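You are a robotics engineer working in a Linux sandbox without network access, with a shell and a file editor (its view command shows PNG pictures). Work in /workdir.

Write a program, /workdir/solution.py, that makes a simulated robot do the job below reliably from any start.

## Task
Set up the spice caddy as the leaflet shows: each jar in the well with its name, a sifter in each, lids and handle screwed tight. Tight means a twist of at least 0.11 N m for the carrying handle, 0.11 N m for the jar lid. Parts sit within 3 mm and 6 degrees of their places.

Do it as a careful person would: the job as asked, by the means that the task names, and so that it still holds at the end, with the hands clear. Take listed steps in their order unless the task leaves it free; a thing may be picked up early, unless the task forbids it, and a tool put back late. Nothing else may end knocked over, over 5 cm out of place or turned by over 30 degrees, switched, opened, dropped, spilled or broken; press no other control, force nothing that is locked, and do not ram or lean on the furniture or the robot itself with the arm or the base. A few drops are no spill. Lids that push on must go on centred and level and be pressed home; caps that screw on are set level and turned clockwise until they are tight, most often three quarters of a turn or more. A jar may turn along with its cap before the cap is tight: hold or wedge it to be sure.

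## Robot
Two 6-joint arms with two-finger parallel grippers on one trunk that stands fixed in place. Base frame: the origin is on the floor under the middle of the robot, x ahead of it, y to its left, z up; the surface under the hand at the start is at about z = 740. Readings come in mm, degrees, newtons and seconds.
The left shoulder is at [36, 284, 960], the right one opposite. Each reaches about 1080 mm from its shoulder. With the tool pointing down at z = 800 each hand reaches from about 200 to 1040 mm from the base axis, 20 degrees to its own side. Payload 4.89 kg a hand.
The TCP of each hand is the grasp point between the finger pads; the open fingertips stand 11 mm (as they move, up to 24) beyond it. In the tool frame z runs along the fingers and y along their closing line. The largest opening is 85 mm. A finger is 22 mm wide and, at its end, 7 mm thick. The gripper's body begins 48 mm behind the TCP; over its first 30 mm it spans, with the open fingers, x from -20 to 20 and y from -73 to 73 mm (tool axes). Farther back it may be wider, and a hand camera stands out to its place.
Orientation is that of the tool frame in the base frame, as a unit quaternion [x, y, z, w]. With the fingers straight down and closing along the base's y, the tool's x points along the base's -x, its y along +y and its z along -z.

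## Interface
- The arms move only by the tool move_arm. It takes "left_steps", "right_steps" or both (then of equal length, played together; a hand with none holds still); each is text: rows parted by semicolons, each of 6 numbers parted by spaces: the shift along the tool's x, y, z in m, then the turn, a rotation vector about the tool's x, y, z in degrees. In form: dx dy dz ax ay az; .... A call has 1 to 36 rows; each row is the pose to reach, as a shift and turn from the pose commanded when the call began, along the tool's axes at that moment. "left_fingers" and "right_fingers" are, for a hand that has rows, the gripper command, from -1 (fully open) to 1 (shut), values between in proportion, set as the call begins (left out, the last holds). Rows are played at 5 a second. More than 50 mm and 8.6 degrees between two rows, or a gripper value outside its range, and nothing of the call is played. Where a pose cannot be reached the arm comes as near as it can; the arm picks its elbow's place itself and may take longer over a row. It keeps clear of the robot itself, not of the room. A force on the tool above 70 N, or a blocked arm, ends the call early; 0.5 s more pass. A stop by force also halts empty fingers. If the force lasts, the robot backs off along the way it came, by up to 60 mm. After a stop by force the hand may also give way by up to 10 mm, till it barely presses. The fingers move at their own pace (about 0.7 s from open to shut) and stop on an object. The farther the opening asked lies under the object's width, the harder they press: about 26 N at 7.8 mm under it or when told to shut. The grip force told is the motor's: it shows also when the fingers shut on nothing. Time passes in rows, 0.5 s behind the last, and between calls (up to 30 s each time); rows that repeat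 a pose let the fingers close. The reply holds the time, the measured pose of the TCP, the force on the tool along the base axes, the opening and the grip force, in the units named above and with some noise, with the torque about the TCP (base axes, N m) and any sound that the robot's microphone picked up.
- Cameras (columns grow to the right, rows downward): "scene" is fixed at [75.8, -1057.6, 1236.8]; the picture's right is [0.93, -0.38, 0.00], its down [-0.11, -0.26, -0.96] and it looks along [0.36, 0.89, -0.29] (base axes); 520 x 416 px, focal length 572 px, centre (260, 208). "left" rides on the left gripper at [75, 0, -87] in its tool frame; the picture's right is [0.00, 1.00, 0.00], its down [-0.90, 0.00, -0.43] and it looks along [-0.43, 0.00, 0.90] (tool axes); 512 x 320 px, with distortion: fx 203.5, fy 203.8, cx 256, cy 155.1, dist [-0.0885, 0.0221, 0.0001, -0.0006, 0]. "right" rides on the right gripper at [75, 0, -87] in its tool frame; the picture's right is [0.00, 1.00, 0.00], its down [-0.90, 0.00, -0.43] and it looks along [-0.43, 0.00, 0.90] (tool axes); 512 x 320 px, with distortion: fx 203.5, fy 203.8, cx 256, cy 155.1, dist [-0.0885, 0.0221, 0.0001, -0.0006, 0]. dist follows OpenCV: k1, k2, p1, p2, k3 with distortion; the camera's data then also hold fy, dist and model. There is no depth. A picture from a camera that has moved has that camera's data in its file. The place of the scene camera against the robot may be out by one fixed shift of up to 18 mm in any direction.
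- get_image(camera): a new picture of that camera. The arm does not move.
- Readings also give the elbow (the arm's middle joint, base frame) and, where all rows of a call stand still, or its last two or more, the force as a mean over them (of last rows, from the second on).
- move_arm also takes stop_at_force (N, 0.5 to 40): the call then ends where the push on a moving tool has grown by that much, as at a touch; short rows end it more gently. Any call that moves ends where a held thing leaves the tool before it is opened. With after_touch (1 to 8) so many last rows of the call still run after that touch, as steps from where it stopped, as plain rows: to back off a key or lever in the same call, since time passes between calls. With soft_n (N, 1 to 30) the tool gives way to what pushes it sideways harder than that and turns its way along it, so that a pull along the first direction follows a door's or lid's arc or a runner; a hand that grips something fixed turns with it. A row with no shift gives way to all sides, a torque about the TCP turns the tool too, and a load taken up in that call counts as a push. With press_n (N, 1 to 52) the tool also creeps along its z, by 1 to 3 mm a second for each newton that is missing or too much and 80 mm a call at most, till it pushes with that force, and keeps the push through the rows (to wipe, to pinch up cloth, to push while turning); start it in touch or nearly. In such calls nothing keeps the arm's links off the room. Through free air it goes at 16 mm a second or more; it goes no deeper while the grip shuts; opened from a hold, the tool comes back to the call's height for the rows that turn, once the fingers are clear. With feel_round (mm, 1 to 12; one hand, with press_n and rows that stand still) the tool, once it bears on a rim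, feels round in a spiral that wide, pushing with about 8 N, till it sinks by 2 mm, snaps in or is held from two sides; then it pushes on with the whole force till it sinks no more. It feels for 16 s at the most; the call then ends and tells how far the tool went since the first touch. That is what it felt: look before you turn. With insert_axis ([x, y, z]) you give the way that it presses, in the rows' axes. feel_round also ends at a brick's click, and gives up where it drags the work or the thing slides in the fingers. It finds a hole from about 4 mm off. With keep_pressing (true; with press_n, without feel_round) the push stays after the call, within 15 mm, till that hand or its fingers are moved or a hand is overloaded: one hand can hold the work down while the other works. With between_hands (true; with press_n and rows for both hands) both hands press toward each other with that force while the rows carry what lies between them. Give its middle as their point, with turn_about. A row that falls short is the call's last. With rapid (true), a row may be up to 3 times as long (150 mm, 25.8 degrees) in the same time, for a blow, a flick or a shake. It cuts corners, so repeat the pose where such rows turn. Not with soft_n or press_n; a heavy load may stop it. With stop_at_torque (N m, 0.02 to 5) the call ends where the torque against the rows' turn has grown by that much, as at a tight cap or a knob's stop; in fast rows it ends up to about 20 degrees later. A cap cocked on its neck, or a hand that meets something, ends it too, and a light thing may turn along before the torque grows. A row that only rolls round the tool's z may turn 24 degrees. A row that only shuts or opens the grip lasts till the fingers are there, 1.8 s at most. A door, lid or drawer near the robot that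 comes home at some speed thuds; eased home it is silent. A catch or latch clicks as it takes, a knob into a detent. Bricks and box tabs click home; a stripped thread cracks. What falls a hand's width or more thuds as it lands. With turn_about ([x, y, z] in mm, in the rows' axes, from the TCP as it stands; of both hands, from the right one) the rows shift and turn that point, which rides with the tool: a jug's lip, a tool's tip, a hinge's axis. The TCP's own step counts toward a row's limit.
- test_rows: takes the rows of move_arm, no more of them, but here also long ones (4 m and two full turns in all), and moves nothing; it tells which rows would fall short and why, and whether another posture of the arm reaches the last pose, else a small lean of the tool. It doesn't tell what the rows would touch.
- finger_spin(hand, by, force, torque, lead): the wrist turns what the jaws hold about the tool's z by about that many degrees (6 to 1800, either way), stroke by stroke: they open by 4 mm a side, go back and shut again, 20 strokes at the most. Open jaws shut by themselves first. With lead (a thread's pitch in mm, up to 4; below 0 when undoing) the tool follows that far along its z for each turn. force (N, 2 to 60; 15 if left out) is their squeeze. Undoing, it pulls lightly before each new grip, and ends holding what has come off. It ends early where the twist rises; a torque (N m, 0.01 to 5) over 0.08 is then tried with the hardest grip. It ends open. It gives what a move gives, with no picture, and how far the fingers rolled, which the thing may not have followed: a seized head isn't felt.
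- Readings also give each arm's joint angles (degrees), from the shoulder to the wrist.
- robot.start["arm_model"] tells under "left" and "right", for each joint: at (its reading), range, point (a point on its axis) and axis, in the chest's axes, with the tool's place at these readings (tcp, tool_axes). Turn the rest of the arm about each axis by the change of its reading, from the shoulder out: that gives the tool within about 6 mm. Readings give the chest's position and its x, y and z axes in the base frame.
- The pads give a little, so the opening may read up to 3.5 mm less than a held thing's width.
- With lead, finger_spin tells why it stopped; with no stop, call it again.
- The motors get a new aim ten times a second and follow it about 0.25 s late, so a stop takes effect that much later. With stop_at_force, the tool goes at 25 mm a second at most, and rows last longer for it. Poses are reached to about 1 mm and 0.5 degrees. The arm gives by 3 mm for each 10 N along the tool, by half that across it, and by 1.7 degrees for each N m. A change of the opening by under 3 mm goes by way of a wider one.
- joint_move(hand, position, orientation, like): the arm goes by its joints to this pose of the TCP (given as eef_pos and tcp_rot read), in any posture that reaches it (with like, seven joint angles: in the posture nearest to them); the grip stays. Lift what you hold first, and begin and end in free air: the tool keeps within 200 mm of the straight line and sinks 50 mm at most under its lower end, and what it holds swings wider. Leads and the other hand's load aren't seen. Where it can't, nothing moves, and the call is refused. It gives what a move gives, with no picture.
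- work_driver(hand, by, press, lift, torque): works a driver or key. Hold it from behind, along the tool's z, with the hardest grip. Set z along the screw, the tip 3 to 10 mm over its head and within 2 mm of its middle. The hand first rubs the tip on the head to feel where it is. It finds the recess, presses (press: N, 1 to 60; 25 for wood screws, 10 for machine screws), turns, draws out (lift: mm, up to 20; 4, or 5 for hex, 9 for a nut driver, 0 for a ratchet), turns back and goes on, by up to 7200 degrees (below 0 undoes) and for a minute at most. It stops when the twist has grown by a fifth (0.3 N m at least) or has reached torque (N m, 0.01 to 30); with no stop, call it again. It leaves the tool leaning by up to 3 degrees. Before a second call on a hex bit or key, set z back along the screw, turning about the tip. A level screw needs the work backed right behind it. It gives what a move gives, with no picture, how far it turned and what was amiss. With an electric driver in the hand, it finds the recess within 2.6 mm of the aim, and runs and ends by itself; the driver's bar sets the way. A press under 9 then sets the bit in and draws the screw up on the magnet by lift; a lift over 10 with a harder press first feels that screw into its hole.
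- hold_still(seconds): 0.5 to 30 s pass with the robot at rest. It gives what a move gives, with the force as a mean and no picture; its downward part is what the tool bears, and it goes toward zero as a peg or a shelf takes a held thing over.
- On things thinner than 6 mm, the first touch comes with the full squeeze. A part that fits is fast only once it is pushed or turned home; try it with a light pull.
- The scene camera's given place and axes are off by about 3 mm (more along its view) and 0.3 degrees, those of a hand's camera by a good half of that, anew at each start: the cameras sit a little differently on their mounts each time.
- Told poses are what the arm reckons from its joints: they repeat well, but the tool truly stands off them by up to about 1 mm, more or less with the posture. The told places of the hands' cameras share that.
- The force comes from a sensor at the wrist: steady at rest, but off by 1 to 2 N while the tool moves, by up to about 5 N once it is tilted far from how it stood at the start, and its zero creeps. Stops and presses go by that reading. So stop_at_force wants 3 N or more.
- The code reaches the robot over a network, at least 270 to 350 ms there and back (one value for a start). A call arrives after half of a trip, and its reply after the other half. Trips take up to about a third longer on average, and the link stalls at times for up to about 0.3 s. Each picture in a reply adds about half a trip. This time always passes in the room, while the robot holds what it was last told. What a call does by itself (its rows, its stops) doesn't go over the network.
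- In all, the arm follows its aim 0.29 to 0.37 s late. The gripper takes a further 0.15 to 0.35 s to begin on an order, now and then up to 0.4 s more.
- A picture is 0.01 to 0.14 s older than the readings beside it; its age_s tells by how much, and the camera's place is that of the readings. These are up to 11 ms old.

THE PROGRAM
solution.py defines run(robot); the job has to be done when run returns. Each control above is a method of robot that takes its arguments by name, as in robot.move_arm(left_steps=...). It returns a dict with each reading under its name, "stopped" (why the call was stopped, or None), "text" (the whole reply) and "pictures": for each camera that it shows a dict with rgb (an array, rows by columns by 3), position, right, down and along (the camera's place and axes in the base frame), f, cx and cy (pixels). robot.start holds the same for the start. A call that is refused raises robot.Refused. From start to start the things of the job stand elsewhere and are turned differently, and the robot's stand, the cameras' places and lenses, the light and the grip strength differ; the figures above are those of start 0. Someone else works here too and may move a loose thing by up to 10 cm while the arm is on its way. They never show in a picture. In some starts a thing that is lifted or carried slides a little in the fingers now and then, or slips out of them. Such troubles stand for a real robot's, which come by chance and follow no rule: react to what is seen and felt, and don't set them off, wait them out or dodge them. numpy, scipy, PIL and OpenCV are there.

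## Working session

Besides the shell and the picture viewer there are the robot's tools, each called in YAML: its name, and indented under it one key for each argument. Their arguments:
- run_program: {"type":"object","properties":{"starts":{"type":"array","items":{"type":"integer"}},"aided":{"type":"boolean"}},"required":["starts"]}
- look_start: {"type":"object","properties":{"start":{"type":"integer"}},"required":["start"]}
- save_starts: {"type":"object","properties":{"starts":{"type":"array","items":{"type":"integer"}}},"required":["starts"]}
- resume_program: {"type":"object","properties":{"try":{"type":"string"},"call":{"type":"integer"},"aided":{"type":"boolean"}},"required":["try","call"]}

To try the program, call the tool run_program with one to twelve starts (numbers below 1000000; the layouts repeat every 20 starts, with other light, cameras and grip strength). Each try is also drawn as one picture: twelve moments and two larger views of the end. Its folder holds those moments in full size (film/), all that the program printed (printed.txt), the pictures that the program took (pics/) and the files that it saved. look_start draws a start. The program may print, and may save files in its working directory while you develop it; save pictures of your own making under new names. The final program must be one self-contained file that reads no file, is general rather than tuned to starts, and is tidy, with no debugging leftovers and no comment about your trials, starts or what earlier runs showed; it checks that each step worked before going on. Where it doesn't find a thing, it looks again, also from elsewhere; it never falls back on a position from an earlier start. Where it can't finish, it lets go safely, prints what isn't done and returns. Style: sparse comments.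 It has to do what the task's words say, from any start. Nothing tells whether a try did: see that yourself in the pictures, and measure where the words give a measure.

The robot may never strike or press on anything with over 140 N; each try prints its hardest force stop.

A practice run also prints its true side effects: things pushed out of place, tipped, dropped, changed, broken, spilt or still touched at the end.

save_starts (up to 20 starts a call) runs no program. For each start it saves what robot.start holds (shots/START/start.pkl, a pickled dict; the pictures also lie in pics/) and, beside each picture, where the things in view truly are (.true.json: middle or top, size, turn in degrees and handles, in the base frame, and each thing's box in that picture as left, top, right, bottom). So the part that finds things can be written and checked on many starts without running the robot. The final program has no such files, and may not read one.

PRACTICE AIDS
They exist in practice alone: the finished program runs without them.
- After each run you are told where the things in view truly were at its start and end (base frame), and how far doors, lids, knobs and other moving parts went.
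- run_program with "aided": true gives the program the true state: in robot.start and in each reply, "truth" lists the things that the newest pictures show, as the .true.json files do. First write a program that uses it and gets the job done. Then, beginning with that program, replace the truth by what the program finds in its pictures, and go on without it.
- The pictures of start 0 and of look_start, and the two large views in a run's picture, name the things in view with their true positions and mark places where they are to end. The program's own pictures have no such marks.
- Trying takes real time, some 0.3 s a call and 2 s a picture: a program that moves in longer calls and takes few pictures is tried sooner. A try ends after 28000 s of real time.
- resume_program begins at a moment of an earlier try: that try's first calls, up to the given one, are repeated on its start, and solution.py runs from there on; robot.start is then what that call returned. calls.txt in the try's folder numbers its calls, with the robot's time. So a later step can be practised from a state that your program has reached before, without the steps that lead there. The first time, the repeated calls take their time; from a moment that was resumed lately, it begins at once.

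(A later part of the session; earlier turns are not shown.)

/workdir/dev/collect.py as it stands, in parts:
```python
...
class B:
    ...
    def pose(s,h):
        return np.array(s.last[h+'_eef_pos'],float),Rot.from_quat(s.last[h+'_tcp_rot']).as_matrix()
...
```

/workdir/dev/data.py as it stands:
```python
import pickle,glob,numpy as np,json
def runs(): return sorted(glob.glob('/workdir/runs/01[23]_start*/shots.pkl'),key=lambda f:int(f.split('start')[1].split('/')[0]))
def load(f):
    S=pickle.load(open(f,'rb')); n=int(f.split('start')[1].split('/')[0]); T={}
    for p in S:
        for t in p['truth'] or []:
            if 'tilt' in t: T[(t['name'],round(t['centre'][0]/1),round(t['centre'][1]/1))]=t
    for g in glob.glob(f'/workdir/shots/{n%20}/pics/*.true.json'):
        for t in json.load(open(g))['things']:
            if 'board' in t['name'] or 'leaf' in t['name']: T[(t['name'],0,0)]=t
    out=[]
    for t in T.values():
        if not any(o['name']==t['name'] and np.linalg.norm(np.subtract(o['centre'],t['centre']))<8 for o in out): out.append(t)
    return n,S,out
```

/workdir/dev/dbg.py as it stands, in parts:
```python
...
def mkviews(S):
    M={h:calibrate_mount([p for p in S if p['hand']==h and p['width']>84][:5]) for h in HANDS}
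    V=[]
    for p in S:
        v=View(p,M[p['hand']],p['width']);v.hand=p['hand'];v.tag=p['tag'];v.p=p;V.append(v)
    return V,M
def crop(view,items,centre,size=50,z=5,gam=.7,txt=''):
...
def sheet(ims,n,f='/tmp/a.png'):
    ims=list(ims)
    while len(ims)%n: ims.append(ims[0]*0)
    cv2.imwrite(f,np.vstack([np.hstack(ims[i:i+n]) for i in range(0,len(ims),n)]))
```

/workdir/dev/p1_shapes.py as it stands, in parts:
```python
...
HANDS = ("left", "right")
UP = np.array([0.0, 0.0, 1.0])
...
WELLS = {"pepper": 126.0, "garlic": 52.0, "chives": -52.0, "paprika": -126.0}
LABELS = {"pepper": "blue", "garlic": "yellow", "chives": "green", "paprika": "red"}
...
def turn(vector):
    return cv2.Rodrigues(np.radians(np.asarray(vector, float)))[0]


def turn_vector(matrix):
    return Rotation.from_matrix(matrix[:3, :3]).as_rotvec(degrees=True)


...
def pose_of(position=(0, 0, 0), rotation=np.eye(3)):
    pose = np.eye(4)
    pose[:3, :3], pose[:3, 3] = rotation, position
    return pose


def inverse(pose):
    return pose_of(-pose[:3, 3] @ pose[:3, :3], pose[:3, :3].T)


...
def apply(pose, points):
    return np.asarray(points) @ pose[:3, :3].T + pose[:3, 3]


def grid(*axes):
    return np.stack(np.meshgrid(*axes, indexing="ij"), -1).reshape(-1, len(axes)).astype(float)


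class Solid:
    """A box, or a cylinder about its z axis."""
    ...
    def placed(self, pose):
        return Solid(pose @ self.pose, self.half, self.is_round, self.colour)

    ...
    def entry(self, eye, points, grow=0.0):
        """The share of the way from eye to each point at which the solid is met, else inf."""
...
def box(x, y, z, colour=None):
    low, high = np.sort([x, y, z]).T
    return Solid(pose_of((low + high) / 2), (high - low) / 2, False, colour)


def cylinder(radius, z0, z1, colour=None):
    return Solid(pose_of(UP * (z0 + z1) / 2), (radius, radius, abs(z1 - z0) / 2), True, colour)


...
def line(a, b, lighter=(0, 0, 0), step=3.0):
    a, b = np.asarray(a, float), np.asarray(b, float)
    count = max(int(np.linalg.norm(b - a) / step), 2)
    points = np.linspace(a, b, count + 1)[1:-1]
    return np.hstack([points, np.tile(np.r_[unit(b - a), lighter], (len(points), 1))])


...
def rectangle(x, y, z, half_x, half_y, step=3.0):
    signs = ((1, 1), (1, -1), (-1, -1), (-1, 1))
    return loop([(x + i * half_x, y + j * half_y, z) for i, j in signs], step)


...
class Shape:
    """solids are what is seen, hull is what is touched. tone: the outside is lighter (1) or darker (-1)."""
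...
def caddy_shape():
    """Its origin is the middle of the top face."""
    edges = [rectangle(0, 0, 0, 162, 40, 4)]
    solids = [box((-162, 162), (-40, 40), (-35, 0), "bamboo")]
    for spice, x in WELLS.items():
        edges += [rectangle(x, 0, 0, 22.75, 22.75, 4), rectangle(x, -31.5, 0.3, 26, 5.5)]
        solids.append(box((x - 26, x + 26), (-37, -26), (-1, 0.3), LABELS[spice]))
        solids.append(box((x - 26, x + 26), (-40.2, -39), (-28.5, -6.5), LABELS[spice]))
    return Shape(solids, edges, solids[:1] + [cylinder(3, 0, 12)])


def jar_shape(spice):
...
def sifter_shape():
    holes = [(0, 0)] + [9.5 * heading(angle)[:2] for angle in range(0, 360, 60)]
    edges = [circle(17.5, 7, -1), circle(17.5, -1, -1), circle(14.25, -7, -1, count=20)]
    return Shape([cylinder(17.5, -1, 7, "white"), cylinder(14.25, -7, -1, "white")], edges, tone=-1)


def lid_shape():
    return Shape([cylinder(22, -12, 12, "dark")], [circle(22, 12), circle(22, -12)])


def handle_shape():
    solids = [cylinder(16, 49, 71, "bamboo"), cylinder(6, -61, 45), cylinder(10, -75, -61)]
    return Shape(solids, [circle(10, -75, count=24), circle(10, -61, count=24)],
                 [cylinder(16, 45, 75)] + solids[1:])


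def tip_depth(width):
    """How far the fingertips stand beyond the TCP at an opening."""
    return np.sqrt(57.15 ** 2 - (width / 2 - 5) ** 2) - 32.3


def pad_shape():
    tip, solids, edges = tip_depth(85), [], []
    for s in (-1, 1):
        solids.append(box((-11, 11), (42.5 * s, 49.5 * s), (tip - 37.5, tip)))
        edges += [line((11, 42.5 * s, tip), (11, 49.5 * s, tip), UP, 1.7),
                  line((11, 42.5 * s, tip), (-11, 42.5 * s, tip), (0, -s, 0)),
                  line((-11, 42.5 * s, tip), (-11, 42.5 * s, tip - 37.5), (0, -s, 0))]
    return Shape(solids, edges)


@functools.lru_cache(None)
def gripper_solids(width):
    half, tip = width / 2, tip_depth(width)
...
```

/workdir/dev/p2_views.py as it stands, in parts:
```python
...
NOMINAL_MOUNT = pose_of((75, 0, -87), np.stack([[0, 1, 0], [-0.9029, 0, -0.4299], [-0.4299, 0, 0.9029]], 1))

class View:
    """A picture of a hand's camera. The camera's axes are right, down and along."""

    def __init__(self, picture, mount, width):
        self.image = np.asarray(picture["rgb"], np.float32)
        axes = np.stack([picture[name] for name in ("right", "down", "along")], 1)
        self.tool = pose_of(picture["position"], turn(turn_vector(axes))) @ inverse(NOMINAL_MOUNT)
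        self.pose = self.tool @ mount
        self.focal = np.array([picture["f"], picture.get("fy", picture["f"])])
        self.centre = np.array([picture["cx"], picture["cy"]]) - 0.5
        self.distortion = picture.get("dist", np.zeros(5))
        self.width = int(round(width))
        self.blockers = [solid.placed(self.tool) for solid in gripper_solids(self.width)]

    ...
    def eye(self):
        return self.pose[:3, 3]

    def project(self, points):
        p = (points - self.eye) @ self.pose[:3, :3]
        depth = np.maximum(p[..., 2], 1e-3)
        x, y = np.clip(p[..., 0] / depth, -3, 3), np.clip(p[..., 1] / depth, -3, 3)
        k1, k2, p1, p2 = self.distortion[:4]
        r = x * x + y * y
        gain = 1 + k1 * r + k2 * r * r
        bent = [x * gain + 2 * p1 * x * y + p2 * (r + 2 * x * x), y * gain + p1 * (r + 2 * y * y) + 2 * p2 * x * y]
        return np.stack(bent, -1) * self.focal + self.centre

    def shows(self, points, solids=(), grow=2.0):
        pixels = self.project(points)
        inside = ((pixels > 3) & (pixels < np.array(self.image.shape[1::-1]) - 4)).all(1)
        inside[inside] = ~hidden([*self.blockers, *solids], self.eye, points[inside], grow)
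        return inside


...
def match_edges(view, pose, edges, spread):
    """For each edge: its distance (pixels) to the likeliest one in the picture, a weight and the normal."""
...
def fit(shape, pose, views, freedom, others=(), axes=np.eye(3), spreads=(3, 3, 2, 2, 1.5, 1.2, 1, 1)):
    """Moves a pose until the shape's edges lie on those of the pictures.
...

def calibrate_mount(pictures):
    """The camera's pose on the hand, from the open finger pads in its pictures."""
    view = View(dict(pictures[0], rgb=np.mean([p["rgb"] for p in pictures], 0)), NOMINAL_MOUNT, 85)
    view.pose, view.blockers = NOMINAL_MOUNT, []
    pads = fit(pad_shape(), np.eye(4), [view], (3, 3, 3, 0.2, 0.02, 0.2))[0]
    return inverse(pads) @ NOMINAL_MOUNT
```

View /tmp/a.png

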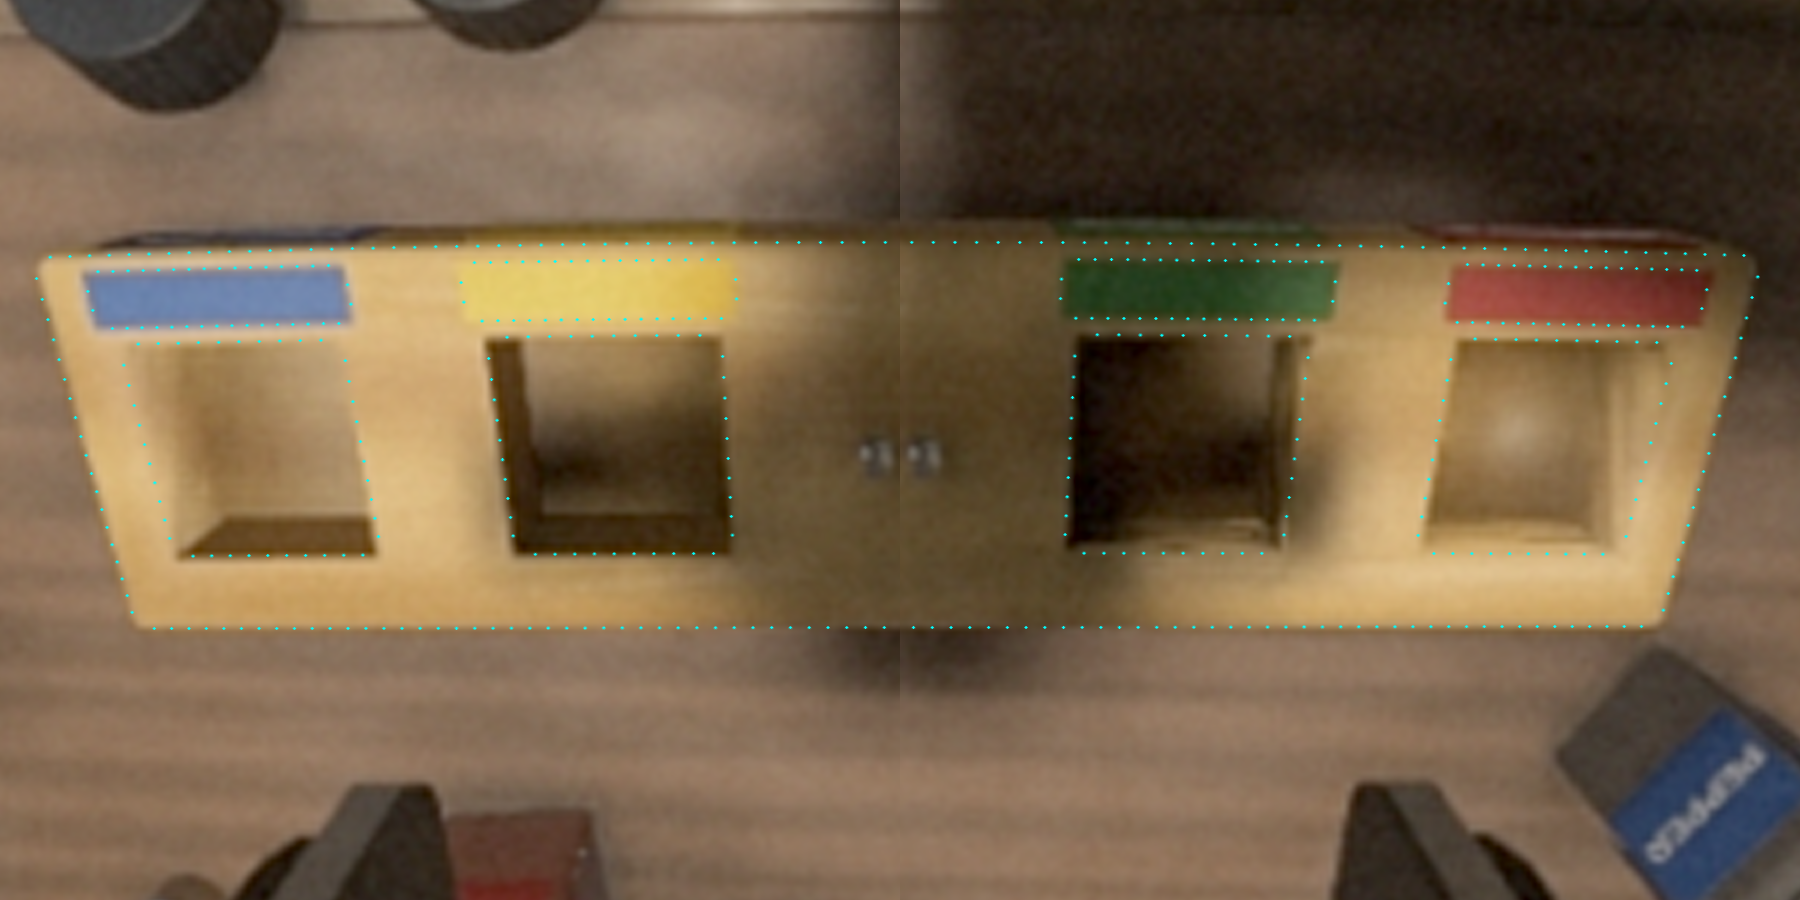

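```bash
cd /workdir/dev; cat > /tmp/t.py <<'E'
import sys; sys.path.insert(0,'/workdir/dev')
from dbg import *
cs=caddy_shape()
G={}
for s in(-1,1):
    G['long%+d'%s]=([line((-155,40*s,0),(155,40*s,0))],[0,s,0])
    G['end%+d'%s]=([line((162*s,-35,0),(162*s,35,0))],[s,0,0])
    G['welly%+d'%s]=([line((x-22,22.75*s,0),(x+22,22.75*s,0)) for x in WELLS.values()],[0,s,0])
    for x in WELLS.values():
        G['wellx%d%+d'%(x,s)]=([line((x+22.75*s,-22,0),(x+22.75*s,22,0))],[s,0,0])
        G['laby%d%+d'%(x,s)]=([line((x-25,-31.5+5.5*s,0),(x+25,-31.5+5.5*s,0))],[0,s,0])
        G['labx%d%+d'%(x,s)]=([line((x+26*s,-37,0),(x+26*s,-26,0),step=2)],[s,0,0])
rows={k:[] for k in G}
for n in (20,22,23):
    n,S,T=load(f'/workdir/runs/014_start{n}/shots.pkl'); V,M=mkviews(S)
    t=[t for t in T if t['name']=='spice caddy'][0]; print(t['centre'],t['yaw'],t['tilt'])
    P=pose_of(np.add(t['centre'],[0,0,11.5]),turn(UP*t['yaw']))
    if n==22:P[:3,:3]=turn([0,-2.8,0])@P[:3,:3]
    if n==23:P[:3,:3]=turn([0,-3.3,0])@P[:3,:3]
    for h in HANDS:
      W=[v for v in V if v.hand==h]
      Q=fit(cs,P,W,(9,9,9,3,3,3),spreads=(2,2,1,1,1,1,1,1,1,1,1,1))
      print(h,Q[0][:3,3],turn_vector(Q[0][:3,:3]@turn(-UP*t['yaw'])),Q[1:]);Q=Q[0]
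      print('  single',np.array([turn_vector(fit(cs,Q,[v],(9,9,9,3,3,3),spreads=(1,)*6)[0][:3,:3]@Q[:3,:3].T)[:2] for v in W]).T)
      for v in W:
        for k,(e,d) in G.items():
            e=np.vstack(e);e=e[v.shows(apply(Q,e[:,:3]))]
            if len(e)<2: continue
            g,w,nm=match_edges(v,Q,e,1);X=apply(Q,e[:,:3])
            a=((v.project(X+Q[:3,:3]@d)-v.project(X))*nm).sum(1);b=((v.project(X+UP)-v.project(X))*nm).sum(1)
            rows[k].append(np.c_[a,b,g,w])
for k in sorted(rows):
    r=np.vstack(rows[k]);x=np.zeros(2)
    for i in range(6):
        w=r[:,3]/(1+((r[:,2]-r[:,:2]@x)/.7)**2)**2
        x=np.linalg.solve(r[:,:2].T*w@r[:,:2]+np.diag([0,.1]),r[:,:2].T*w@r[:,2])
    print(k,x,'mean %.2f'%np.average(r[:,2]/r[:,0],weights=w),'%.2f'%w.mean(),end=' | ')
E
python3 /tmp/t.py
```

```text
[575.0, 75.0, 775.0] -90.0 0
left [574.79  73.35 786.63] [-0.15  1.77 -0.07] (np.float64(0.6794001775424215), 5411)
  single [[-0.14  0.12  0.37 -0.09  0.03  0.15 -0.07  0.04 -0.13 -0.08  0.22]
 [-0.49  0.66 -3.37 -0.25  0.45 -2.65 -0.33 -0.44 -0.31  0.13 -2.26]]
right [574.73  74.33 787.25] [-0.16  1.79 -0.03] (np.float64(0.665698654069563), 5424)
  single [[ 0.03  0.2   0.48 -0.05 -0.1   0.09  0.02 -0.04 -0.16 -0.    0.16]
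 [-0.45  0.38 -3.23 -0.36  0.6  -2.67 -0.28 -0.37 -0.23 -0.4  -2.89]]
[516.0, 30.0, 771.0] 19.0 3
left [515.12  30.33 782.82] [-0.65 -2.9  -0.23] (np.float64(0.6155992380471694), 5237)
  single [[ 1.76 -1.05 -0.94  1.55  1.25  1.67  1.91  1.99 -0.48  1.1  -0.36]
 [ 0.47 -0.64 -0.41  0.49  0.32  0.63  0.59  0.78 -0.4   0.65 -0.3 ]]
right [516.44  31.05 783.11] [-0.7  -3.07 -0.19] (np.float64(0.7027074340655378), 5299)
  single [[ 1.38 -0.96 -0.59  1.25  0.77  1.4   1.3   1.95 -1.07  0.63 -0.37]
 [ 0.83 -0.42 -0.11  0.81  0.11  1.08  0.75  0.98 -0.85  0.52 -0.21]]
[544.0, -36.0, 772.0] 175.0 3
left [544.52 -36.15 784.27] [ 0.87 -3.33  0.02] (np.float64(0.6382935830058354), 5177)
  single [[-1.49 -1.45 -2.39 -1.37  0.7   0.66 -1.37 -1.74 -1.24  0.64  0.21]
 [ 0.13 -0.13  0.31  0.14 -0.28 -0.01  0.12  0.08  0.29  0.23  0.06]]
right [542.97 -36.17 784.1 ] [ 0.45 -3.12 -0.1 ] (np.float64(0.6224794032093515), 5197)
  single [[-1.51 -1.21 -1.73 -1.54  0.94  0.9  -1.5  -1.17 -0.86  1.03 -0.05]
 [-0.04 -0.18  0.48 -0.03 -0.4  -0.2   0.02 -0.17  0.39 -0.06 -0.1 ]]
end+1 [-0.79  0.3 ] mean -0.56 0.60 | end-1 [-0.6   0.02] mean -0.55 0.56 | labx-126+1 [0.08 1.17] mean -0.37 0.70 | labx-126-1 [-0.18  1.05] mean 0.46 0.66 | labx-52+1 [-0.12  1.14] mean -0.23 0.71 | labx-52-1 [-0.22  1.13] mean 0.13 0.69 | labx126+1 [-0.44  1.14] mean 0.30 0.74 | labx126-1 [0.15 1.6 ] mean -0.46 0.76 | labx52+1 [-0.1   1.41] mean 0.25 0.24 | labx52-1 [0.12 0.83] mean 0.05 0.32 | laby-126+1 [-0.13  1.41] mean -0.23 0.77 | laby-126-1 [-0.29  1.08] mean -0.19 0.69 | laby-52+1 [-0.19  1.51] mean -0.29 0.76 | laby-52-1 [-0.42  0.99] mean -0.32 0.71 | laby126+1 [-0.29  1.47] mean -0.40 0.79 | laby126-1 [-0.46  0.81] mean -0.39 0.78 | laby52+1 [0.83 0.67] mean 0.83 0.19 | laby52-1 [1.42 2.93] mean 1.97 0.32 |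 long+1 [-0.47  0.75] mean -0.33 0.56 | long-1 [-0.2  -1.27] mean -0.34 0.56 | wellx-126+1 [0.07 1.49] mean -0.48 0.70 | wellx-126-1 [-0.07 -3.19] mean -1.65 0.19 | wellx-52+1 [-0.43 -0.01] mean -0.43 0.60 | wellx-52-1 [-0.48 -3.42] mean -1.29 0.47 | wellx126+1 [-0.09 -3.3 ] mean -1.73 0.22 | wellx126-1 [0.41 2.14] mean -0.38 0.51 | wellx52+1 [-0.17  1.2 ] mean 0.18 0.76 | wellx52-1 [-0.29  0.38] mean -0.33 0.60 | welly+1 [-0.25  1.73] mean -0.11 0.58 | welly-1 [-0.06  0.78] mean -0.02 0.65 | 
```

```bash
cd /workdir/dev; cat > /tmp/t.py <<'E'
import sys; sys.path.insert(0,'/workdir/dev')
from dbg import *
G={}
for s in(-1,1):
    G['long%+d'%s]=([line((-155,40*s,0),(155,40*s,0))],[0,s,0])
    G['end%+d'%s]=([line((162*s,-35,0),(162*s,35,0))],[s,0,0])
    G['blong%+d'%s]=([line((-155,40*s,-35),(155,40*s,-35))],[0,s,0])
    G['welly%+d'%s]=([line((x-22,22.75*s,0),(x+22,22.75*s,0)) for x in WELLS.values()],[0,s,0])
    G['laby%+d'%s]=([line((x-25,-31.5+5.5*s,0),(x+25,-31.5+5.5*s,0)) for x in (126,-52,-126)],[0,s,0])
    G['labx%+d'%s]=([line((x+26*s,-37,0),(x+26*s,-26,0),step=2) for x in (126,-52,-126)],[s,0,0])
    G['wellx%+d'%s]=([line((x+22.75*s,-22,0),(x+22.75*s,22,0)) for x in (52,-52)],[s,0,0])
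G={k:(np.vstack(e),np.array(d,float)) for k,(e,d) in G.items()}
X={k:np.zeros(2) for k in G}
D=[]
for f in ['/workdir/runs/014_start20/shots.pkl']+runs():
    n,S,T=load(f);t=[t for t in T if t['name']=='spice caddy'][0]
    if t['tilt']>0: continue
    V,M=mkviews(S)
    for h in HANDS: D.append([pose_of(np.add(t['centre'],[0,0,12]),turn(UP*t['yaw'])),[v for v in V if v.hand==h and np.linalg.norm(v.eye[:2]-t['centre'][:2])<260],n])
print([d[2] for d in D])
def E(k):
    e,d=G[k];e=e.copy();e[:,:3]+=d*X[k][0]+UP*X[k][1];return e
body=[box((-160,160),(-38.5,38.5),(-35,-2))]
for it in range(4):
    sh=Shape([],[E(k) for k in G if k[0]!='b']);rows={k:[] for k in G}
    for d in D:
        Q=d[0]=fit(sh,d[0],d[1],(9,9,9,.001,.001,3),spreads=(2,2,1,1) if it==0 else (1,1))[0]
        for v in d[1]:
            for k in G:
                e=E(k);e=e[v.shows(apply(Q,e[:,:3]),[b.placed(Q) for b in body] if k[0]=='b' else [],0)]
                if k[0]=='b' and apply(inverse(Q),v.eye)@G[k][1]<90: continue
                if k[:4]=='long' and 30<apply(inverse(Q),v.eye)@G[k][1]<90: continue
                if len(e)<2: continue
                g,w,nm=match_edges(v,Q,e,1);Y=apply(Q,e[:,:3])
                a=((v.project(Y+Q[:3,:3]@G[k][1])-v.project(Y))*nm).sum(1);b=((v.project(Y+UP)-v.project(Y))*nm).sum(1)
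                rows[k].append(np.c_[a,b,g,w])
    for k in sorted(rows):
        r=np.vstack(rows[k]);x=np.zeros(2)
        for i in range(6):
            w=r[:,3]/(1+((r[:,2]-r[:,:2]@x)/.7)**2)**2
            x=np.linalg.solve(r[:,:2].T*w@r[:,:2]+np.diag([0,.1]),r[:,:2].T*w@r[:,2])
        X[k]+=x
        if it==3:print(k,X[k],'%.2f'%w.mean(),len(w))
print(np.array([d[0][:3,3] for d in D]).T)
n,S,T=load('/workdir/runs/014_start20/shots.pkl');V,M=mkviews(S)
sheet([crop(V[i],[],apply(D[i>10][0],c),22,10,txt=str(i)) for i in (18,21) for c in ([150,-30,-5],[150,30,0],[-150,-30,0],[0,-20,0])],4)
E
python3 /tmp/t.py
```

```text
[20, 20, 21, 21, 25, 25, 28, 28, 29, 29, 30, 30, 31, 31]Traceback (most recent call last):
  File "/tmp/t.py", line 38, in <module>
    r=np.vstack(rows[k]);x=np.zeros(2)
    return _nx.concatenate(arrs, 0, dtype=dtype, casting=casting)
           ~~~~~~~~~~~~~~~^^^^^^^^^^^^^^^^^^^^^^^^^^^^^^^^^^^^^^^
ValueError: need at least one array to concatenate
```

View /tmp/a.png

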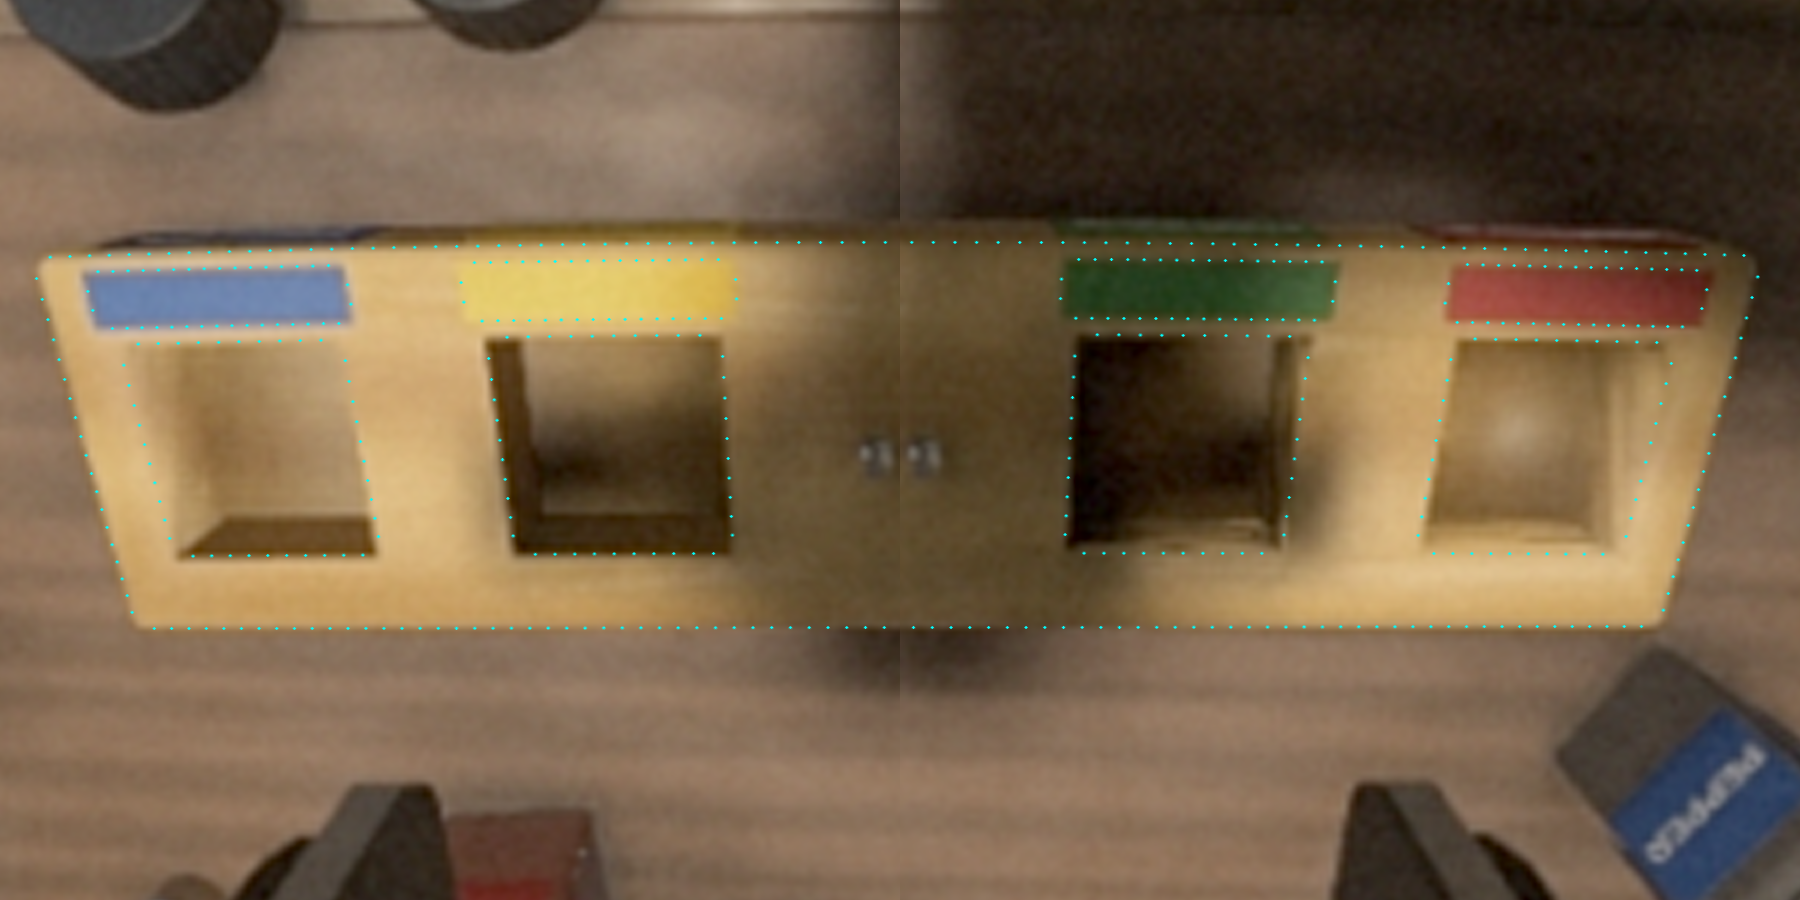

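```bash
cd /workdir/dev; sed -i 's/^        r=np.vstack(rows\[k\]);x=np.zeros(2)/        if not rows[k]: continue\n&/' /tmp/t.py; python3 /tmp/t.py
```

```text
[20, 20, 21, 21, 25, 25, 28, 28, 29, 29, 30, 30, 31, 31]
blong-1 [-6.04 -9.58] 0.34 359
end+1 [-0.39 -0.44] 0.65 1381
end-1 [-0.35 -0.85] 0.62 1330
labx+1 [-0.14  1.04] 0.68 781
labx-1 [-0.21  1.27] 0.68 773
laby+1 [-0.24  1.45] 0.72 2932
laby-1 [-0.54  1.41] 0.69 2939
long+1 [-0.41 -0.4 ] 0.65 5742
long-1 [-0.17 -0.74] 0.63 4158
wellx+1 [-0.22  0.72] 0.62 1811
wellx-1 [-0.75 -1.96] 0.35 1782
welly+1 [-0.21  1.06] 0.54 3490
welly-1 [-0.19  0.91] 0.60 3444
[[574.65 574.62 624.18 623.66 575.38 575.25 678.14 675.64 601.89 600.91 627.87 626.11 627.33 627.04]
 [ 73.3   74.27  74.49  75.05  77.14  75.81 -24.98 -25.54 -29.27 -30.08 -23.79 -25.48  75.55  74.63]
 [787.03 787.55 786.13 787.49 786.09 786.84 785.17 786.78 787.54 787.82 786.57 786.82 786.52 786.01]]
```

```bash
cd /workdir/dev; python3 - <<'E'
s=open('p1_shapes.py').read()
s=s.replace("edges = [rectangle(0, 0, 0, 162, 40, 4)]","edges = [rectangle(0, 0, -1.5, 161.65, 39.65, 4)]")
s=s.replace("""        edges += [rectangle(x, 0, 0, 22.75, 22.75, 4), rectangle(x, -31.5, 0.3, 26, 5.5)]
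""","""        edges.append(rectangle(x, 0, 0, 22.5, 22.5, 4))
        if LABELS[spice] != "yellow":
            edges.append(rectangle(x, -31.35, 0.4, 25.85, 5.15, 2.5))
""")
s=s.replace('''solids = [box((-162, 162), (-40, 40), (-35, 0), "bamboo")]''','''solids = [box((-161.6, 161.6), (-39.6, 39.6), (-35, -1.5), "bamboo")]''')
s=s.replace("solids[:1] + [cylinder(3, 0, 12)]","[box((-162, 162), (-40, 40), (-35, 0)), cylinder(3, 0, 12)]")
s=s.replace("(-40.2, -39), (-28.5, -6.5)","(-39.7, -39), (-28.5, -6.5)")
open('p1_shapes.py','w').write(s)
E
cat > /tmp/t.py <<'E'
import sys; sys.path.insert(0,'/workdir/dev')
from dbg import *
cs=caddy_shape();ims=[]
for n in (20,22,23):
    n,S,T=load(f'/workdir/runs/014_start{n}/shots.pkl'); V,M=mkviews(S)
    t=[t for t in T if t['name']=='spice caddy'][0]; print(t['centre'],t['yaw'],t['tilt'])
    P=pose_of(np.add(t['centre'],[0,0,11.5]),turn(UP*t['yaw']))
    if n==22:P[:3,:3]=turn([0,-2.8,0])@P[:3,:3]
    if n==23:P[:3,:3]=turn([0,-3.3,0])@P[:3,:3]
    for h in HANDS:
      W=[v for v in V if v.hand==h]
      Q=fit(cs,P,W,(9,9,9,3,3,3),spreads=(2,2,1,1,1,1,1,1,1,1,1,1))
      print(h,Q[0][:3,3],turn_vector(Q[0][:3,:3]@turn(-UP*t['yaw'])),Q[1:]);Q=Q[0]
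      print('  single sd',np.array([turn_vector(fit(cs,Q,[v],(9,9,9,3,3,3),spreads=(1,)*6)[0][:3,:3]@Q[:3,:3].T)[:2] for v in W]).std(0))
      A=np.vstack([np.c_[np.eye(2),v.tool[:2,:2]] for v in W[:7]]);b=np.concatenate([fit(cs,Q,[v],(9,9,9,.001,.001,3))[0][:2,3] for v in W[:7]])
      x=np.linalg.lstsq(A,b)[0];print('  tool resid',x[2:],(A@x-b).std())
      b=np.concatenate([fit(cs,Q,[v],(9,9,.001,.001,.001,3))[0][:2,3] for v in W[:7]])
      x=np.linalg.lstsq(A,b)[0];print('  tool resid',x[2:],(A@x-b).std())
      if n==20:
        v=View(dict(W[0].p,rgb=np.mean([w.image for w in W[:5]],0)),M[h],85);v.blockers=[]
        ims+=[crop(v,[(pad_shape(),v.tool)],apply(v.tool,[0,s*44,-8]),45,5) for s in(-1,1)]
sheet(ims,4)
E
python3 /tmp/t.py
```

```text
[575.0, 75.0, 775.0] -90.0 0
left [574.64  73.31 787.89] [-0.12  0.18 -0.05] (np.float64(0.7475126562405492), 5232)
  single sd [0.12 0.34]
  tool resid [-0.21 -0.42] 0.11504375406848473
  tool resid [-0.16 -0.42] 0.11931616951775369
right [574.61  74.33 788.34] [-0.18 -0.01 -0.04] (np.float64(0.7206828643622119), 5249)
  single sd [0.13 0.29]
  tool resid [-0.49 -0.64] 0.05488689783186204
  tool resid [-0.42 -0.64] 0.04713873330591741
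[516.0, 30.0, 771.0] 19.0 3
left [515.06  30.31 783.98] [ 0.   -2.84 -0.22] (np.float64(0.7072166160730139), 5072)
  single sd [0.24 0.06]
  tool resid [-0.47  0.28] 0.10124571960147137
  tool resid [-0.33  0.26] 0.11216389457081383
right [516.41  31.02 784.02] [ 0.   -3.03 -0.16] (np.float64(0.7703699282759744), 5131)
  single sd [0.35 0.16]
  tool resid [-0.04  0.15] 0.08942143478217965
  tool resid [-0.08  0.12] 0.08349872740079996
[544.0, -36.0, 772.0] 175.0 3
left [544.39 -36.07 785.59] [ 0.01 -3.33 -0.04] (np.float64(0.7094111066461042), 4992)
  single sd [0.17 0.11]
  tool resid [-0.61 -0.02] 0.17391693281767673
  tool resid [-0.54 -0.  ] 0.16850915245298165
right [542.81 -36.18 785.27] [-0.1  -3.25 -0.14] (np.float64(0.7019753542067945), 5013)
  single sd [0.16 0.07]
  tool resid [-0.55  0.31] 0.0760761278483397
  tool resid [-0.39  0.33] 0.08758188229622596
```

View /tmp/a.png

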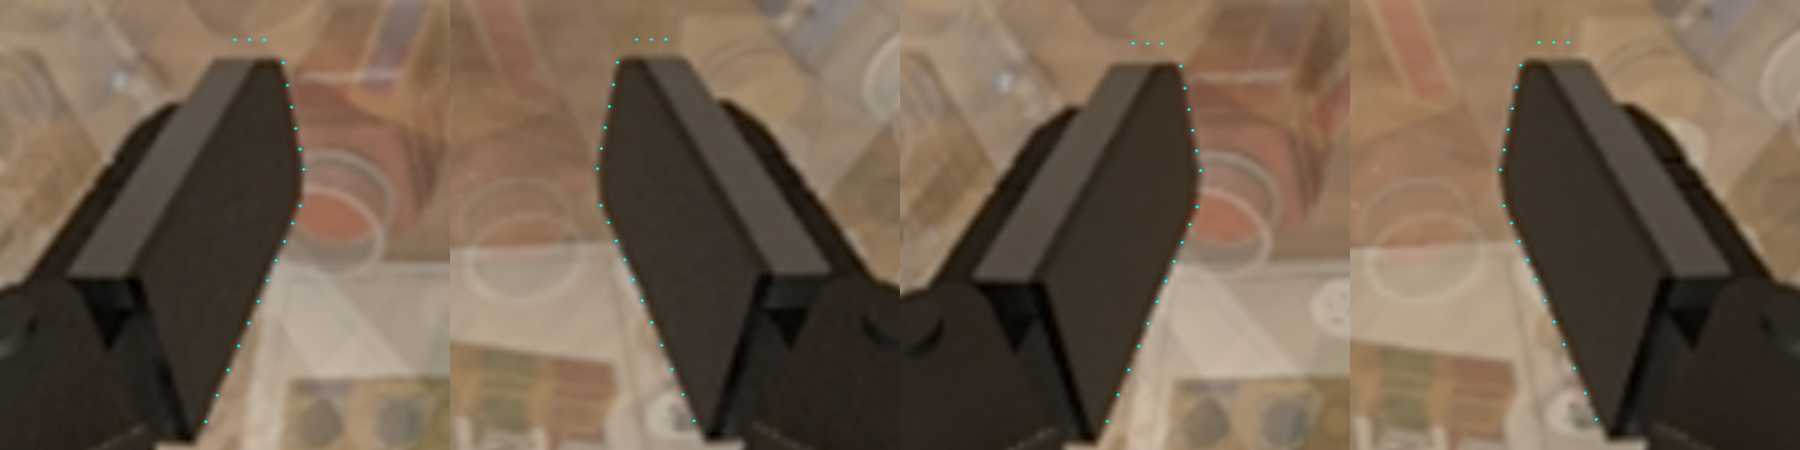

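```bash
cd /workdir/dev; python3 - <<'E'
s=open('p1_shapes.py').read()
a=s.index("def pad_shape");b=s.index("@functools.lru_cache(None)\ndef gripper_solids")
s=s[:a]+'''def pad_shape():
    """The outline of the open pads as the hand's camera sees it."""
    tip, edges = tip_depth(85), []
    for s in (-1, 1):
        edges += [line((10, 42.5 * s, tip - 2.7), (10, 49.5 * s, tip - 2.7), UP, 0.8)[1:-1],
                  line((8, 42.5 * s, tip), (-8, 42.5 * s, tip), (0, -s, 0), 2),
                  line((-11, 42.5 * s, tip - 5), (-11, 42.5 * s, tip - 37.5), (0, -s, 0), 2)]
    return Shape([], edges)


'''+s[b:]
open('p1_shapes.py','w').write(s)
E
cat >> dbg.py <<'E'
SH={'spice caddy':caddy_shape(),'carrying handle':handle_shape(),'jar lid':lid_shape(),'sifter insert':sifter_shape(),**{k+' jar':jar_shape(k) for k in WELLS}}
def board_of(n,T):
    b=[t for t in T if 'board' in t['name']]
    return np.array(b[0]['centre'][:2])
def tpose(t,B):
    c=np.array(t['centre'],float);R=turn(UP*t['yaw'])
    if t['name']=='spice caddy': return pose_of(c+[0,0,12],turn([0,-t['tilt'],0])@R)
    if 2<t['tilt']<60:
        d=c[:2]-B;o=np.abs(d)-(140,360);k=o.argmax();out=np.zeros(3);out[k]=np.sign(d[k])
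        R=turn(np.cross(UP,out)*t['tilt'])@R
    return pose_of(c,R)
E
cat > /tmp/t.py <<'E'
import sys; sys.path.insert(0,'/workdir/dev')
from dbg import *
A=[];C={}
u,v_=np.meshgrid(np.arange(512.),np.arange(320.));px=np.stack([u,v_],-1).reshape(-1,1,2)
rays=None
for f in runs():
    n,S,T=load(f); V,M=mkviews(S);B=board_of(n,T)
    for h in HANDS:
        d=inverse(NOMINAL_MOUNT)@M[h]; A.append(np.r_[d[:3,3],turn_vector(d)])
    if rays is None:
        v=V[0];K=np.array([[v.focal[0],0,v.centre[0]],[0,v.focal[1],v.centre[1]],[0,0,1]])
        rays=np.c_[cv2.undistortPoints(px,K,v.distortion)[:,0],np.ones(len(px))].reshape(320,512,3)[:176]
    def feat(im):
        L=np.log(cv2.GaussianBlur(im,(0,0),.7)+6);return np.stack([L[...,0]-L[...,1],L[...,1]-L[...,2],L.mean(2)],-1)
    ref={h:np.median(np.vstack([feat(v.image)[:176].reshape(-1,3) for v in V[:8] if v.hand==h]),0) for h in HANDS}
    sol=[]
    for t in T:
        if t['name'] in SH:
            P=tpose(t,B)
            if t['tilt']>60: sol.append((Solid(P,(90,90,25)),'x'));continue
            if 'caddy' in t['name']:P=fit(SH[t['name']],P,V[:8],(5,5,5,3,3,3))[0]
            sol+=[(s.placed(P),(s.colour or 'x')+'/'+t['name'][-4:]) for s in SH[t['name']].solids]
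    for v in V[::2]+V[1:8:2]:
        D=rays@v.pose[:3,:3].T;tt=(746-v.eye[2])/D[...,2];X=v.eye+D*tt[...,None]
        lab=np.full(tt.shape,-3);d=np.abs(X[...,:2]-B)
        lab[(d[...,1]<560)&(X[...,0]>B[0]-330)&(X[...,0]<B[0]+160)]=-2;lab[(d<(140,360)).all(2)]=-1
        best=np.full(tt.shape,np.inf)
        for k,(s,c) in enumerate(sol):
            q=v.project(apply(s.pose,grid((-1,1),(-1,1),(-1,1))*s.half));lo=np.maximum(q.min(0),0).astype(int);hi=np.maximum(q.max(0)+2,0).astype(int)
            sl=np.s_[lo[1]:hi[1],lo[0]:hi[0]]
            if X[sl].size==0:continue
            e=s.entry(v.eye,X[sl].reshape(-1,3)).reshape(X[sl].shape[:2]);m=e<best[sl];best[sl][m]=e[m];lab[sl][m]=k
        l=lab.astype(np.float32);ok=cv2.erode(l,np.ones((3,3)))==cv2.dilate(l,np.ones((3,3)))
        F=feat(v.image)[:176]-ref[v.hand]
        for k in np.unique(lab):
            if k==-3:continue
            x=F[(lab==k)&ok];x=x[::max(1,len(x)//(1500 if k<0 else 300))]
            C.setdefault(sol[k][1] if k>=0 else 'wood%d'%k,[]).append(x)
A=np.array(A);print(A.mean(0),A.std(0))
C={k:np.vstack(x) for k,x in C.items()};pickle.dump(C,open('/tmp/C.pkl','wb'))
for k in sorted(C):
    x=C[k]
    if len(x)>20:print(k,len(x),np.median(x,0),(np.percentile(x,84,0)-np.percentile(x,16,0))/2,np.percentile(x,[3,97],0).T.ravel(),np.corrcoef(x.T)[[0,0,1],[1,2,2]])
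E
time python3 /tmp/t.py
```

```text
[ 0.03  0.66  0.57 -0.   -0.01 -0.02] [0.94 0.92 2.08 0.   0.02 0.06]
bamboo/addy 57255 [0.05 0.27 0.13] [0.06 0.1  0.58] [-0.06  0.23  0.09  0.59 -1.14  0.59] [ 0.79 -0.76 -0.52]
bamboo/ndle 15735 [0.05 0.27 0.  ] [0.05 0.08 0.47] [-0.11  0.15  0.12  0.47 -0.83  0.57] [ 0.72 -0.7  -0.54]
blue/ jar 19087 [-0.32 -0.53 -0.78] [0.14 0.16 0.3 ] [-0.6  -0.12 -0.77 -0.25 -1.19 -0.13] [0.95 0.37 0.47]
blue/addy 17037 [-0.39 -0.59  0.1 ] [0.14 0.14 0.41] [-0.54 -0.08 -0.69 -0.2  -0.99  0.34] [ 0.94 -0.32 -0.24]
dark/ jar 41303 [-0.13 -0.16 -0.34] [0.06 0.06 0.52] [-0.21  0.04 -0.25  0.03 -1.22  0.41] [ 0.88 -0.6  -0.5 ]
dark/ lid 140034 [-0.16 -0.18 -0.53] [0.08 0.07 0.59] [-0.22  0.1  -0.25  0.08 -1.85  0.09] [ 0.9  -0.7  -0.62]
green/ jar 57073 [-0.32  0.18 -0.49] [0.12 0.2  0.5 ] [-0.67 -0.09 -0.17  0.52 -1.22  0.34] [-0.68  0.29 -0.69]
green/addy 17211 [-0.54  0.36  0.02] [0.18 0.07 0.45] [-0.7  -0.14  0.08  0.56 -1.19  0.26] [-0.5  -0.38 -0.09]
pale/ jar 39445 [-0.08  0.09  0.27] [0.06 0.11 0.52] [-0.17  0.06 -0.14  0.28 -0.72  0.68] [ 0.8  -0.71 -0.4 ]
red/ jar 51078 [ 0.37 -0.05 -0.46] [0.27 0.1  0.54] [-0.13  0.91 -0.21  0.11 -1.27  0.38] [ 0.64 -0.66 -0.59]
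red/addy 16178 [ 0.61 -0.05  0.04] [0.14 0.08 0.39] [ 0.21  0.8  -0.14  0.17 -1.17  0.23] [-0.25  0.1  -0.42]
white/sert 83136 [-0.19 -0.18  0.66] [0.02 0.03 0.4 ] [-0.24 -0.13 -0.24 -0.12 -0.4   0.93] [ 0.76 -0.33 -0.45]
wood-1 319689 [ 0.03 -0.03 -0.06] [0.03 0.03 0.21] [-0.03  0.08 -0.09  0.05 -1.09  0.21] [ 0.79 -0.22 -0.43]
wood-2 316551 [ 0.    0.02 -0.01] [0.02 0.03 0.35] [-0.05  0.04 -0.04  0.09 -1.11  0.35] [ 0.69 -0.03 -0.33]
x 43295 [ 0.01  0.01 -0.03] [0.03 0.05 0.28] [-0.18  0.07 -0.17  0.12 -1.02  0.42] [ 0.11 -0.12 -0.25]
x/ndle 11604 [ 0.06  0.04 -0.47] [0.06 0.09 0.22] [-0.16  0.12 -0.19  0.17 -0.96  0.05] [ 0.88 -0.5  -0.48]
yellow/ jar 17280 [ 0.1   1.04 -0.65] [0.05 0.26 0.24] [ 0.01  0.19  0.34  1.4  -1.18 -0.27] [ 0.56 -0.74 -0.49]
yellow/addy 16809 [0.02 0.78 0.31] [0.08 0.21 0.6 ] [-0.19  0.2   0.34  1.23 -1.09  0.58] [ 0.77 -0.81 -0.68]
real	0m16.892s
user	0m13.007s
sys	0m0.282s
```

```bash
cd /workdir/dev; cat > /tmp/t.py <<'E'
import pickle,numpy as np
np.set_printoptions(suppress=True,precision=2,linewidth=200)
C=pickle.load(open('/tmp/C.pkl','rb'));rng=np.random.default_rng(0)
K={'wood':3,'bamboo':3,'pale':2,'dark':2,'white':2,'red':2,'green':2,'blue':1,'yellow':2}
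D={};G={}
for c,k in K.items():
    x=np.vstack([C[n][rng.choice(len(C[n]),8000)] for n in C if n.startswith(c)])
    x=np.c_[x[:,0]+x[:,1],x[:,1]-x[:,0],x[:,2]]
    if c=='red':x=x[x[:,1]<-.2]
    if c=='green':x=x[x[:,1]>.2]
    if c=='blue':x=x[x[:,0]<-.55]
    if c=='yellow':x=x[x[:,1]>.4]
    D[c]=x
    q=np.argsort(np.argsort(x[:,2]))*k//len(x);r=np.eye(k)[q]
    w=np.ones_like(r)
    for it in range(40):
        m=(r*w).T@x/(r*w).sum(0)[:,None];s=np.sqrt(np.einsum('nk,nkd->kd',r*w,(x[:,None]-m)**2)/r.sum(0)[:,None]);pi=r.mean(0)
        d=(((x[:,None]-m)/s)**2).sum(2);p=pi/s.prod(1)*(1+d/12)**-8;r=p/p.sum(1,keepdims=True);w=16/(13+d)
    G[c]=(pi,m,s)
    for a,b,e in zip(pi,m,s):print('    ("%s", %.2f, (%.2f, %.2f, %.2f), (%.3f, %.3f, %.2f)),'%(c,a*(6 if c=='wood' else 1),*b,*e))
for c,x in D.items():
    P=np.stack([((6 if k=='wood' else 1)*pi/s.prod(1)*(1+(((x[:,None]-m)/s)**2).sum(2)/12)**-8).sum(1) for k,(pi,m,s) in G.items()],1)
    print('%7s'%c,(P/P.sum(1,keepdims=True)).mean(0))
E
python3 /tmp/t.py | tee /tmp/o.txt
python3 - <<'E'
s=open('/workdir/dev/p2_views.py').read()
tab=''.join(l for l in open('/tmp/o.txt') if l.startswith('    ("'))
s=s.replace('''

class View:''','''
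# Name, weight, middle and spread of (warmth, greenness, lightness), in logs, against the table's wood.
COLOURS = (
'''+tab+''')


def colour_features(image):
    red, green, blue = cv2.split(np.log(cv2.GaussianBlur(np.asarray(image, np.float32), (0, 0), 0.7) + 6))
    return np.stack([red - blue, 2 * green - red - blue, (red + green + blue) / 3])


class View:''',1)
s=s.replace("def __init__(self, picture, mount, width):","def __init__(self, picture, width, mount=NOMINAL_MOUNT, wood=None):")
s=s.replace("        self.width = int(round(width))\n","        self.wood = wood\n").replace("gripper_solids(self.width)","gripper_solids(round(width))")
s=s.replace('''    def project(self''','''    @functools.cached_property
    def colours(self):
        """For each colour, how likely each pixel is of it."""
        features, odds = colour_features(self.image), {}
        for name, weight, middle, spread in COLOURS:
            far = sum(((f - float(w + m)) / s) ** 2 for f, w, m, s in zip(features, self.wood, middle, spread))
            odds[name] = odds.get(name, 1e-6) + float(weight / np.prod(spread)) * (1 + far / 12) ** -8
        total = sum(odds.values())
        return {name: (255 * part / total).astype(np.uint8) for name, part in odds.items()}

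    def project(self''')
a=s.index("def calibrate_mount")
s=s[:a]+'''def calibrate(pictures):
    """A camera's pose on its hand, from the open finger pads, and the colour it gives the table."""
    view = View(dict(pictures[0], rgb=np.mean([p["rgb"] for p in pictures], 0)), 85)
    view.pose, view.blockers = NOMINAL_MOUNT, []
    pads = fit(pad_shape(), np.eye(4), [view], (3, 3, 3, 0.2, 0.02, 0.2))[0]
    above_fingers = np.vstack([p["rgb"][:len(p["rgb"]) * 11 // 20] for p in pictures])
    return inverse(pads) @ NOMINAL_MOUNT, np.median(colour_features(above_fingers), (1, 2))
'''
open('/workdir/dev/p2_views.py','w').write(s)
s=open('/workdir/dev/dbg.py').read()
s=s.replace("calibrate_mount(","calibrate(").replace("[:5])","[:4])").replace("View(p,M[p['hand']],p['width'])","View(p,p['width'],*M[p['hand']])")
s+='''
PAL={'wood':(60,70,90),'bamboo':(0,140,255),'pale':(160,230,255),'dark':(120,0,120),'white':(255,255,255),'red':(0,0,255),'green':(0,220,0),'blue':(255,60,0),'yellow':(0,255,255)}
def cmap(v): return sum(v.colours[k][...,None]/255*np.array(c) for k,c in PAL.items()).astype(np.uint8)
'''
open('/workdir/dev/dbg.py','w').write(s)
E
cat > /tmp/t.py <<'E'
import sys; sys.path.insert(0,'/workdir/dev')
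from dbg import *
ims=[]
for i,f in enumerate(runs()[:12]):
    n,S,T=load(f); V,M=mkviews(S)
    ims.append(cmap(V[[1,6,3,4][i%4]])[:270])
sheet(ims,3)
E
python3 /tmp/t.py
```

```text
    ("wood", 1.63, (0.04, 0.01, -0.50), (0.059, 0.043, 0.40)),
    ("wood", 2.46, (-0.01, -0.06, -0.03), (0.050, 0.014, 0.14)),
    ("wood", 1.91, (0.02, 0.02, 0.10), (0.042, 0.015, 0.15)),
    ("bamboo", 0.45, (0.43, 0.24, -0.45), (0.150, 0.080, 0.32)),
    ("bamboo", 0.29, (0.32, 0.23, 0.21), (0.047, 0.033, 0.17)),
    ("bamboo", 0.26, (0.20, 0.20, 0.46), (0.074, 0.048, 0.11)),
    ("pale", 0.32, (0.15, 0.16, -0.45), (0.129, 0.065, 0.21)),
    ("pale", 0.68, (-0.06, 0.14, 0.41), (0.116, 0.067, 0.20)),
    ("dark", 0.32, (-0.13, -0.04, -1.08), (0.171, 0.055, 0.38)),
    ("dark", 0.68, (-0.34, -0.03, -0.27), (0.059, 0.016, 0.31)),
    ("white", 0.41, (-0.34, 0.01, 0.19), (0.043, 0.018, 0.36)),
    ("white", 0.59, (-0.38, 0.00, 0.76), (0.041, 0.016, 0.10)),
    ("red", 0.61, (0.43, -0.48, -0.57), (0.262, 0.192, 0.43)),
    ("red", 0.39, (0.56, -0.66, 0.06), (0.059, 0.126, 0.10)),
    ("green", 0.71, (-0.10, 0.64, -0.53), (0.130, 0.270, 0.42)),
    ("green", 0.29, (-0.22, 0.95, 0.08), (0.061, 0.094, 0.10)),
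    ("blue", 1.00, (-0.95, -0.19, -0.38), (0.200, 0.035, 0.49)),
    ("yellow", 0.49, (1.21, 0.99, -0.75), (0.162, 0.136, 0.21)),
    ("yellow", 0.51, (0.73, 0.72, 0.13), (0.195, 0.125, 0.43)),
   wood [0.96 0.   0.01 0.02 0.   0.   0.   0.   0.  ]
 bamboo [0.03 0.83 0.12 0.01 0.   0.   0.   0.   0.01]
   pale [0.08 0.14 0.69 0.02 0.07 0.   0.01 0.   0.  ]
   dark [0.09 0.   0.   0.81 0.08 0.   0.01 0.01 0.  ]
  white [0.   0.   0.01 0.08 0.91 0.   0.   0.   0.  ]
    red [0.   0.   0.   0.   0.   0.98 0.01 0.01 0.  ]
  green [0.   0.02 0.03 0.   0.   0.   0.94 0.   0.01]
   blue [0. 0. 0. 0. 0. 0. 0. 1. 0.]
 yellow [0.   0.01 0.   0.   0.   0.   0.01 0.   0.98]
```

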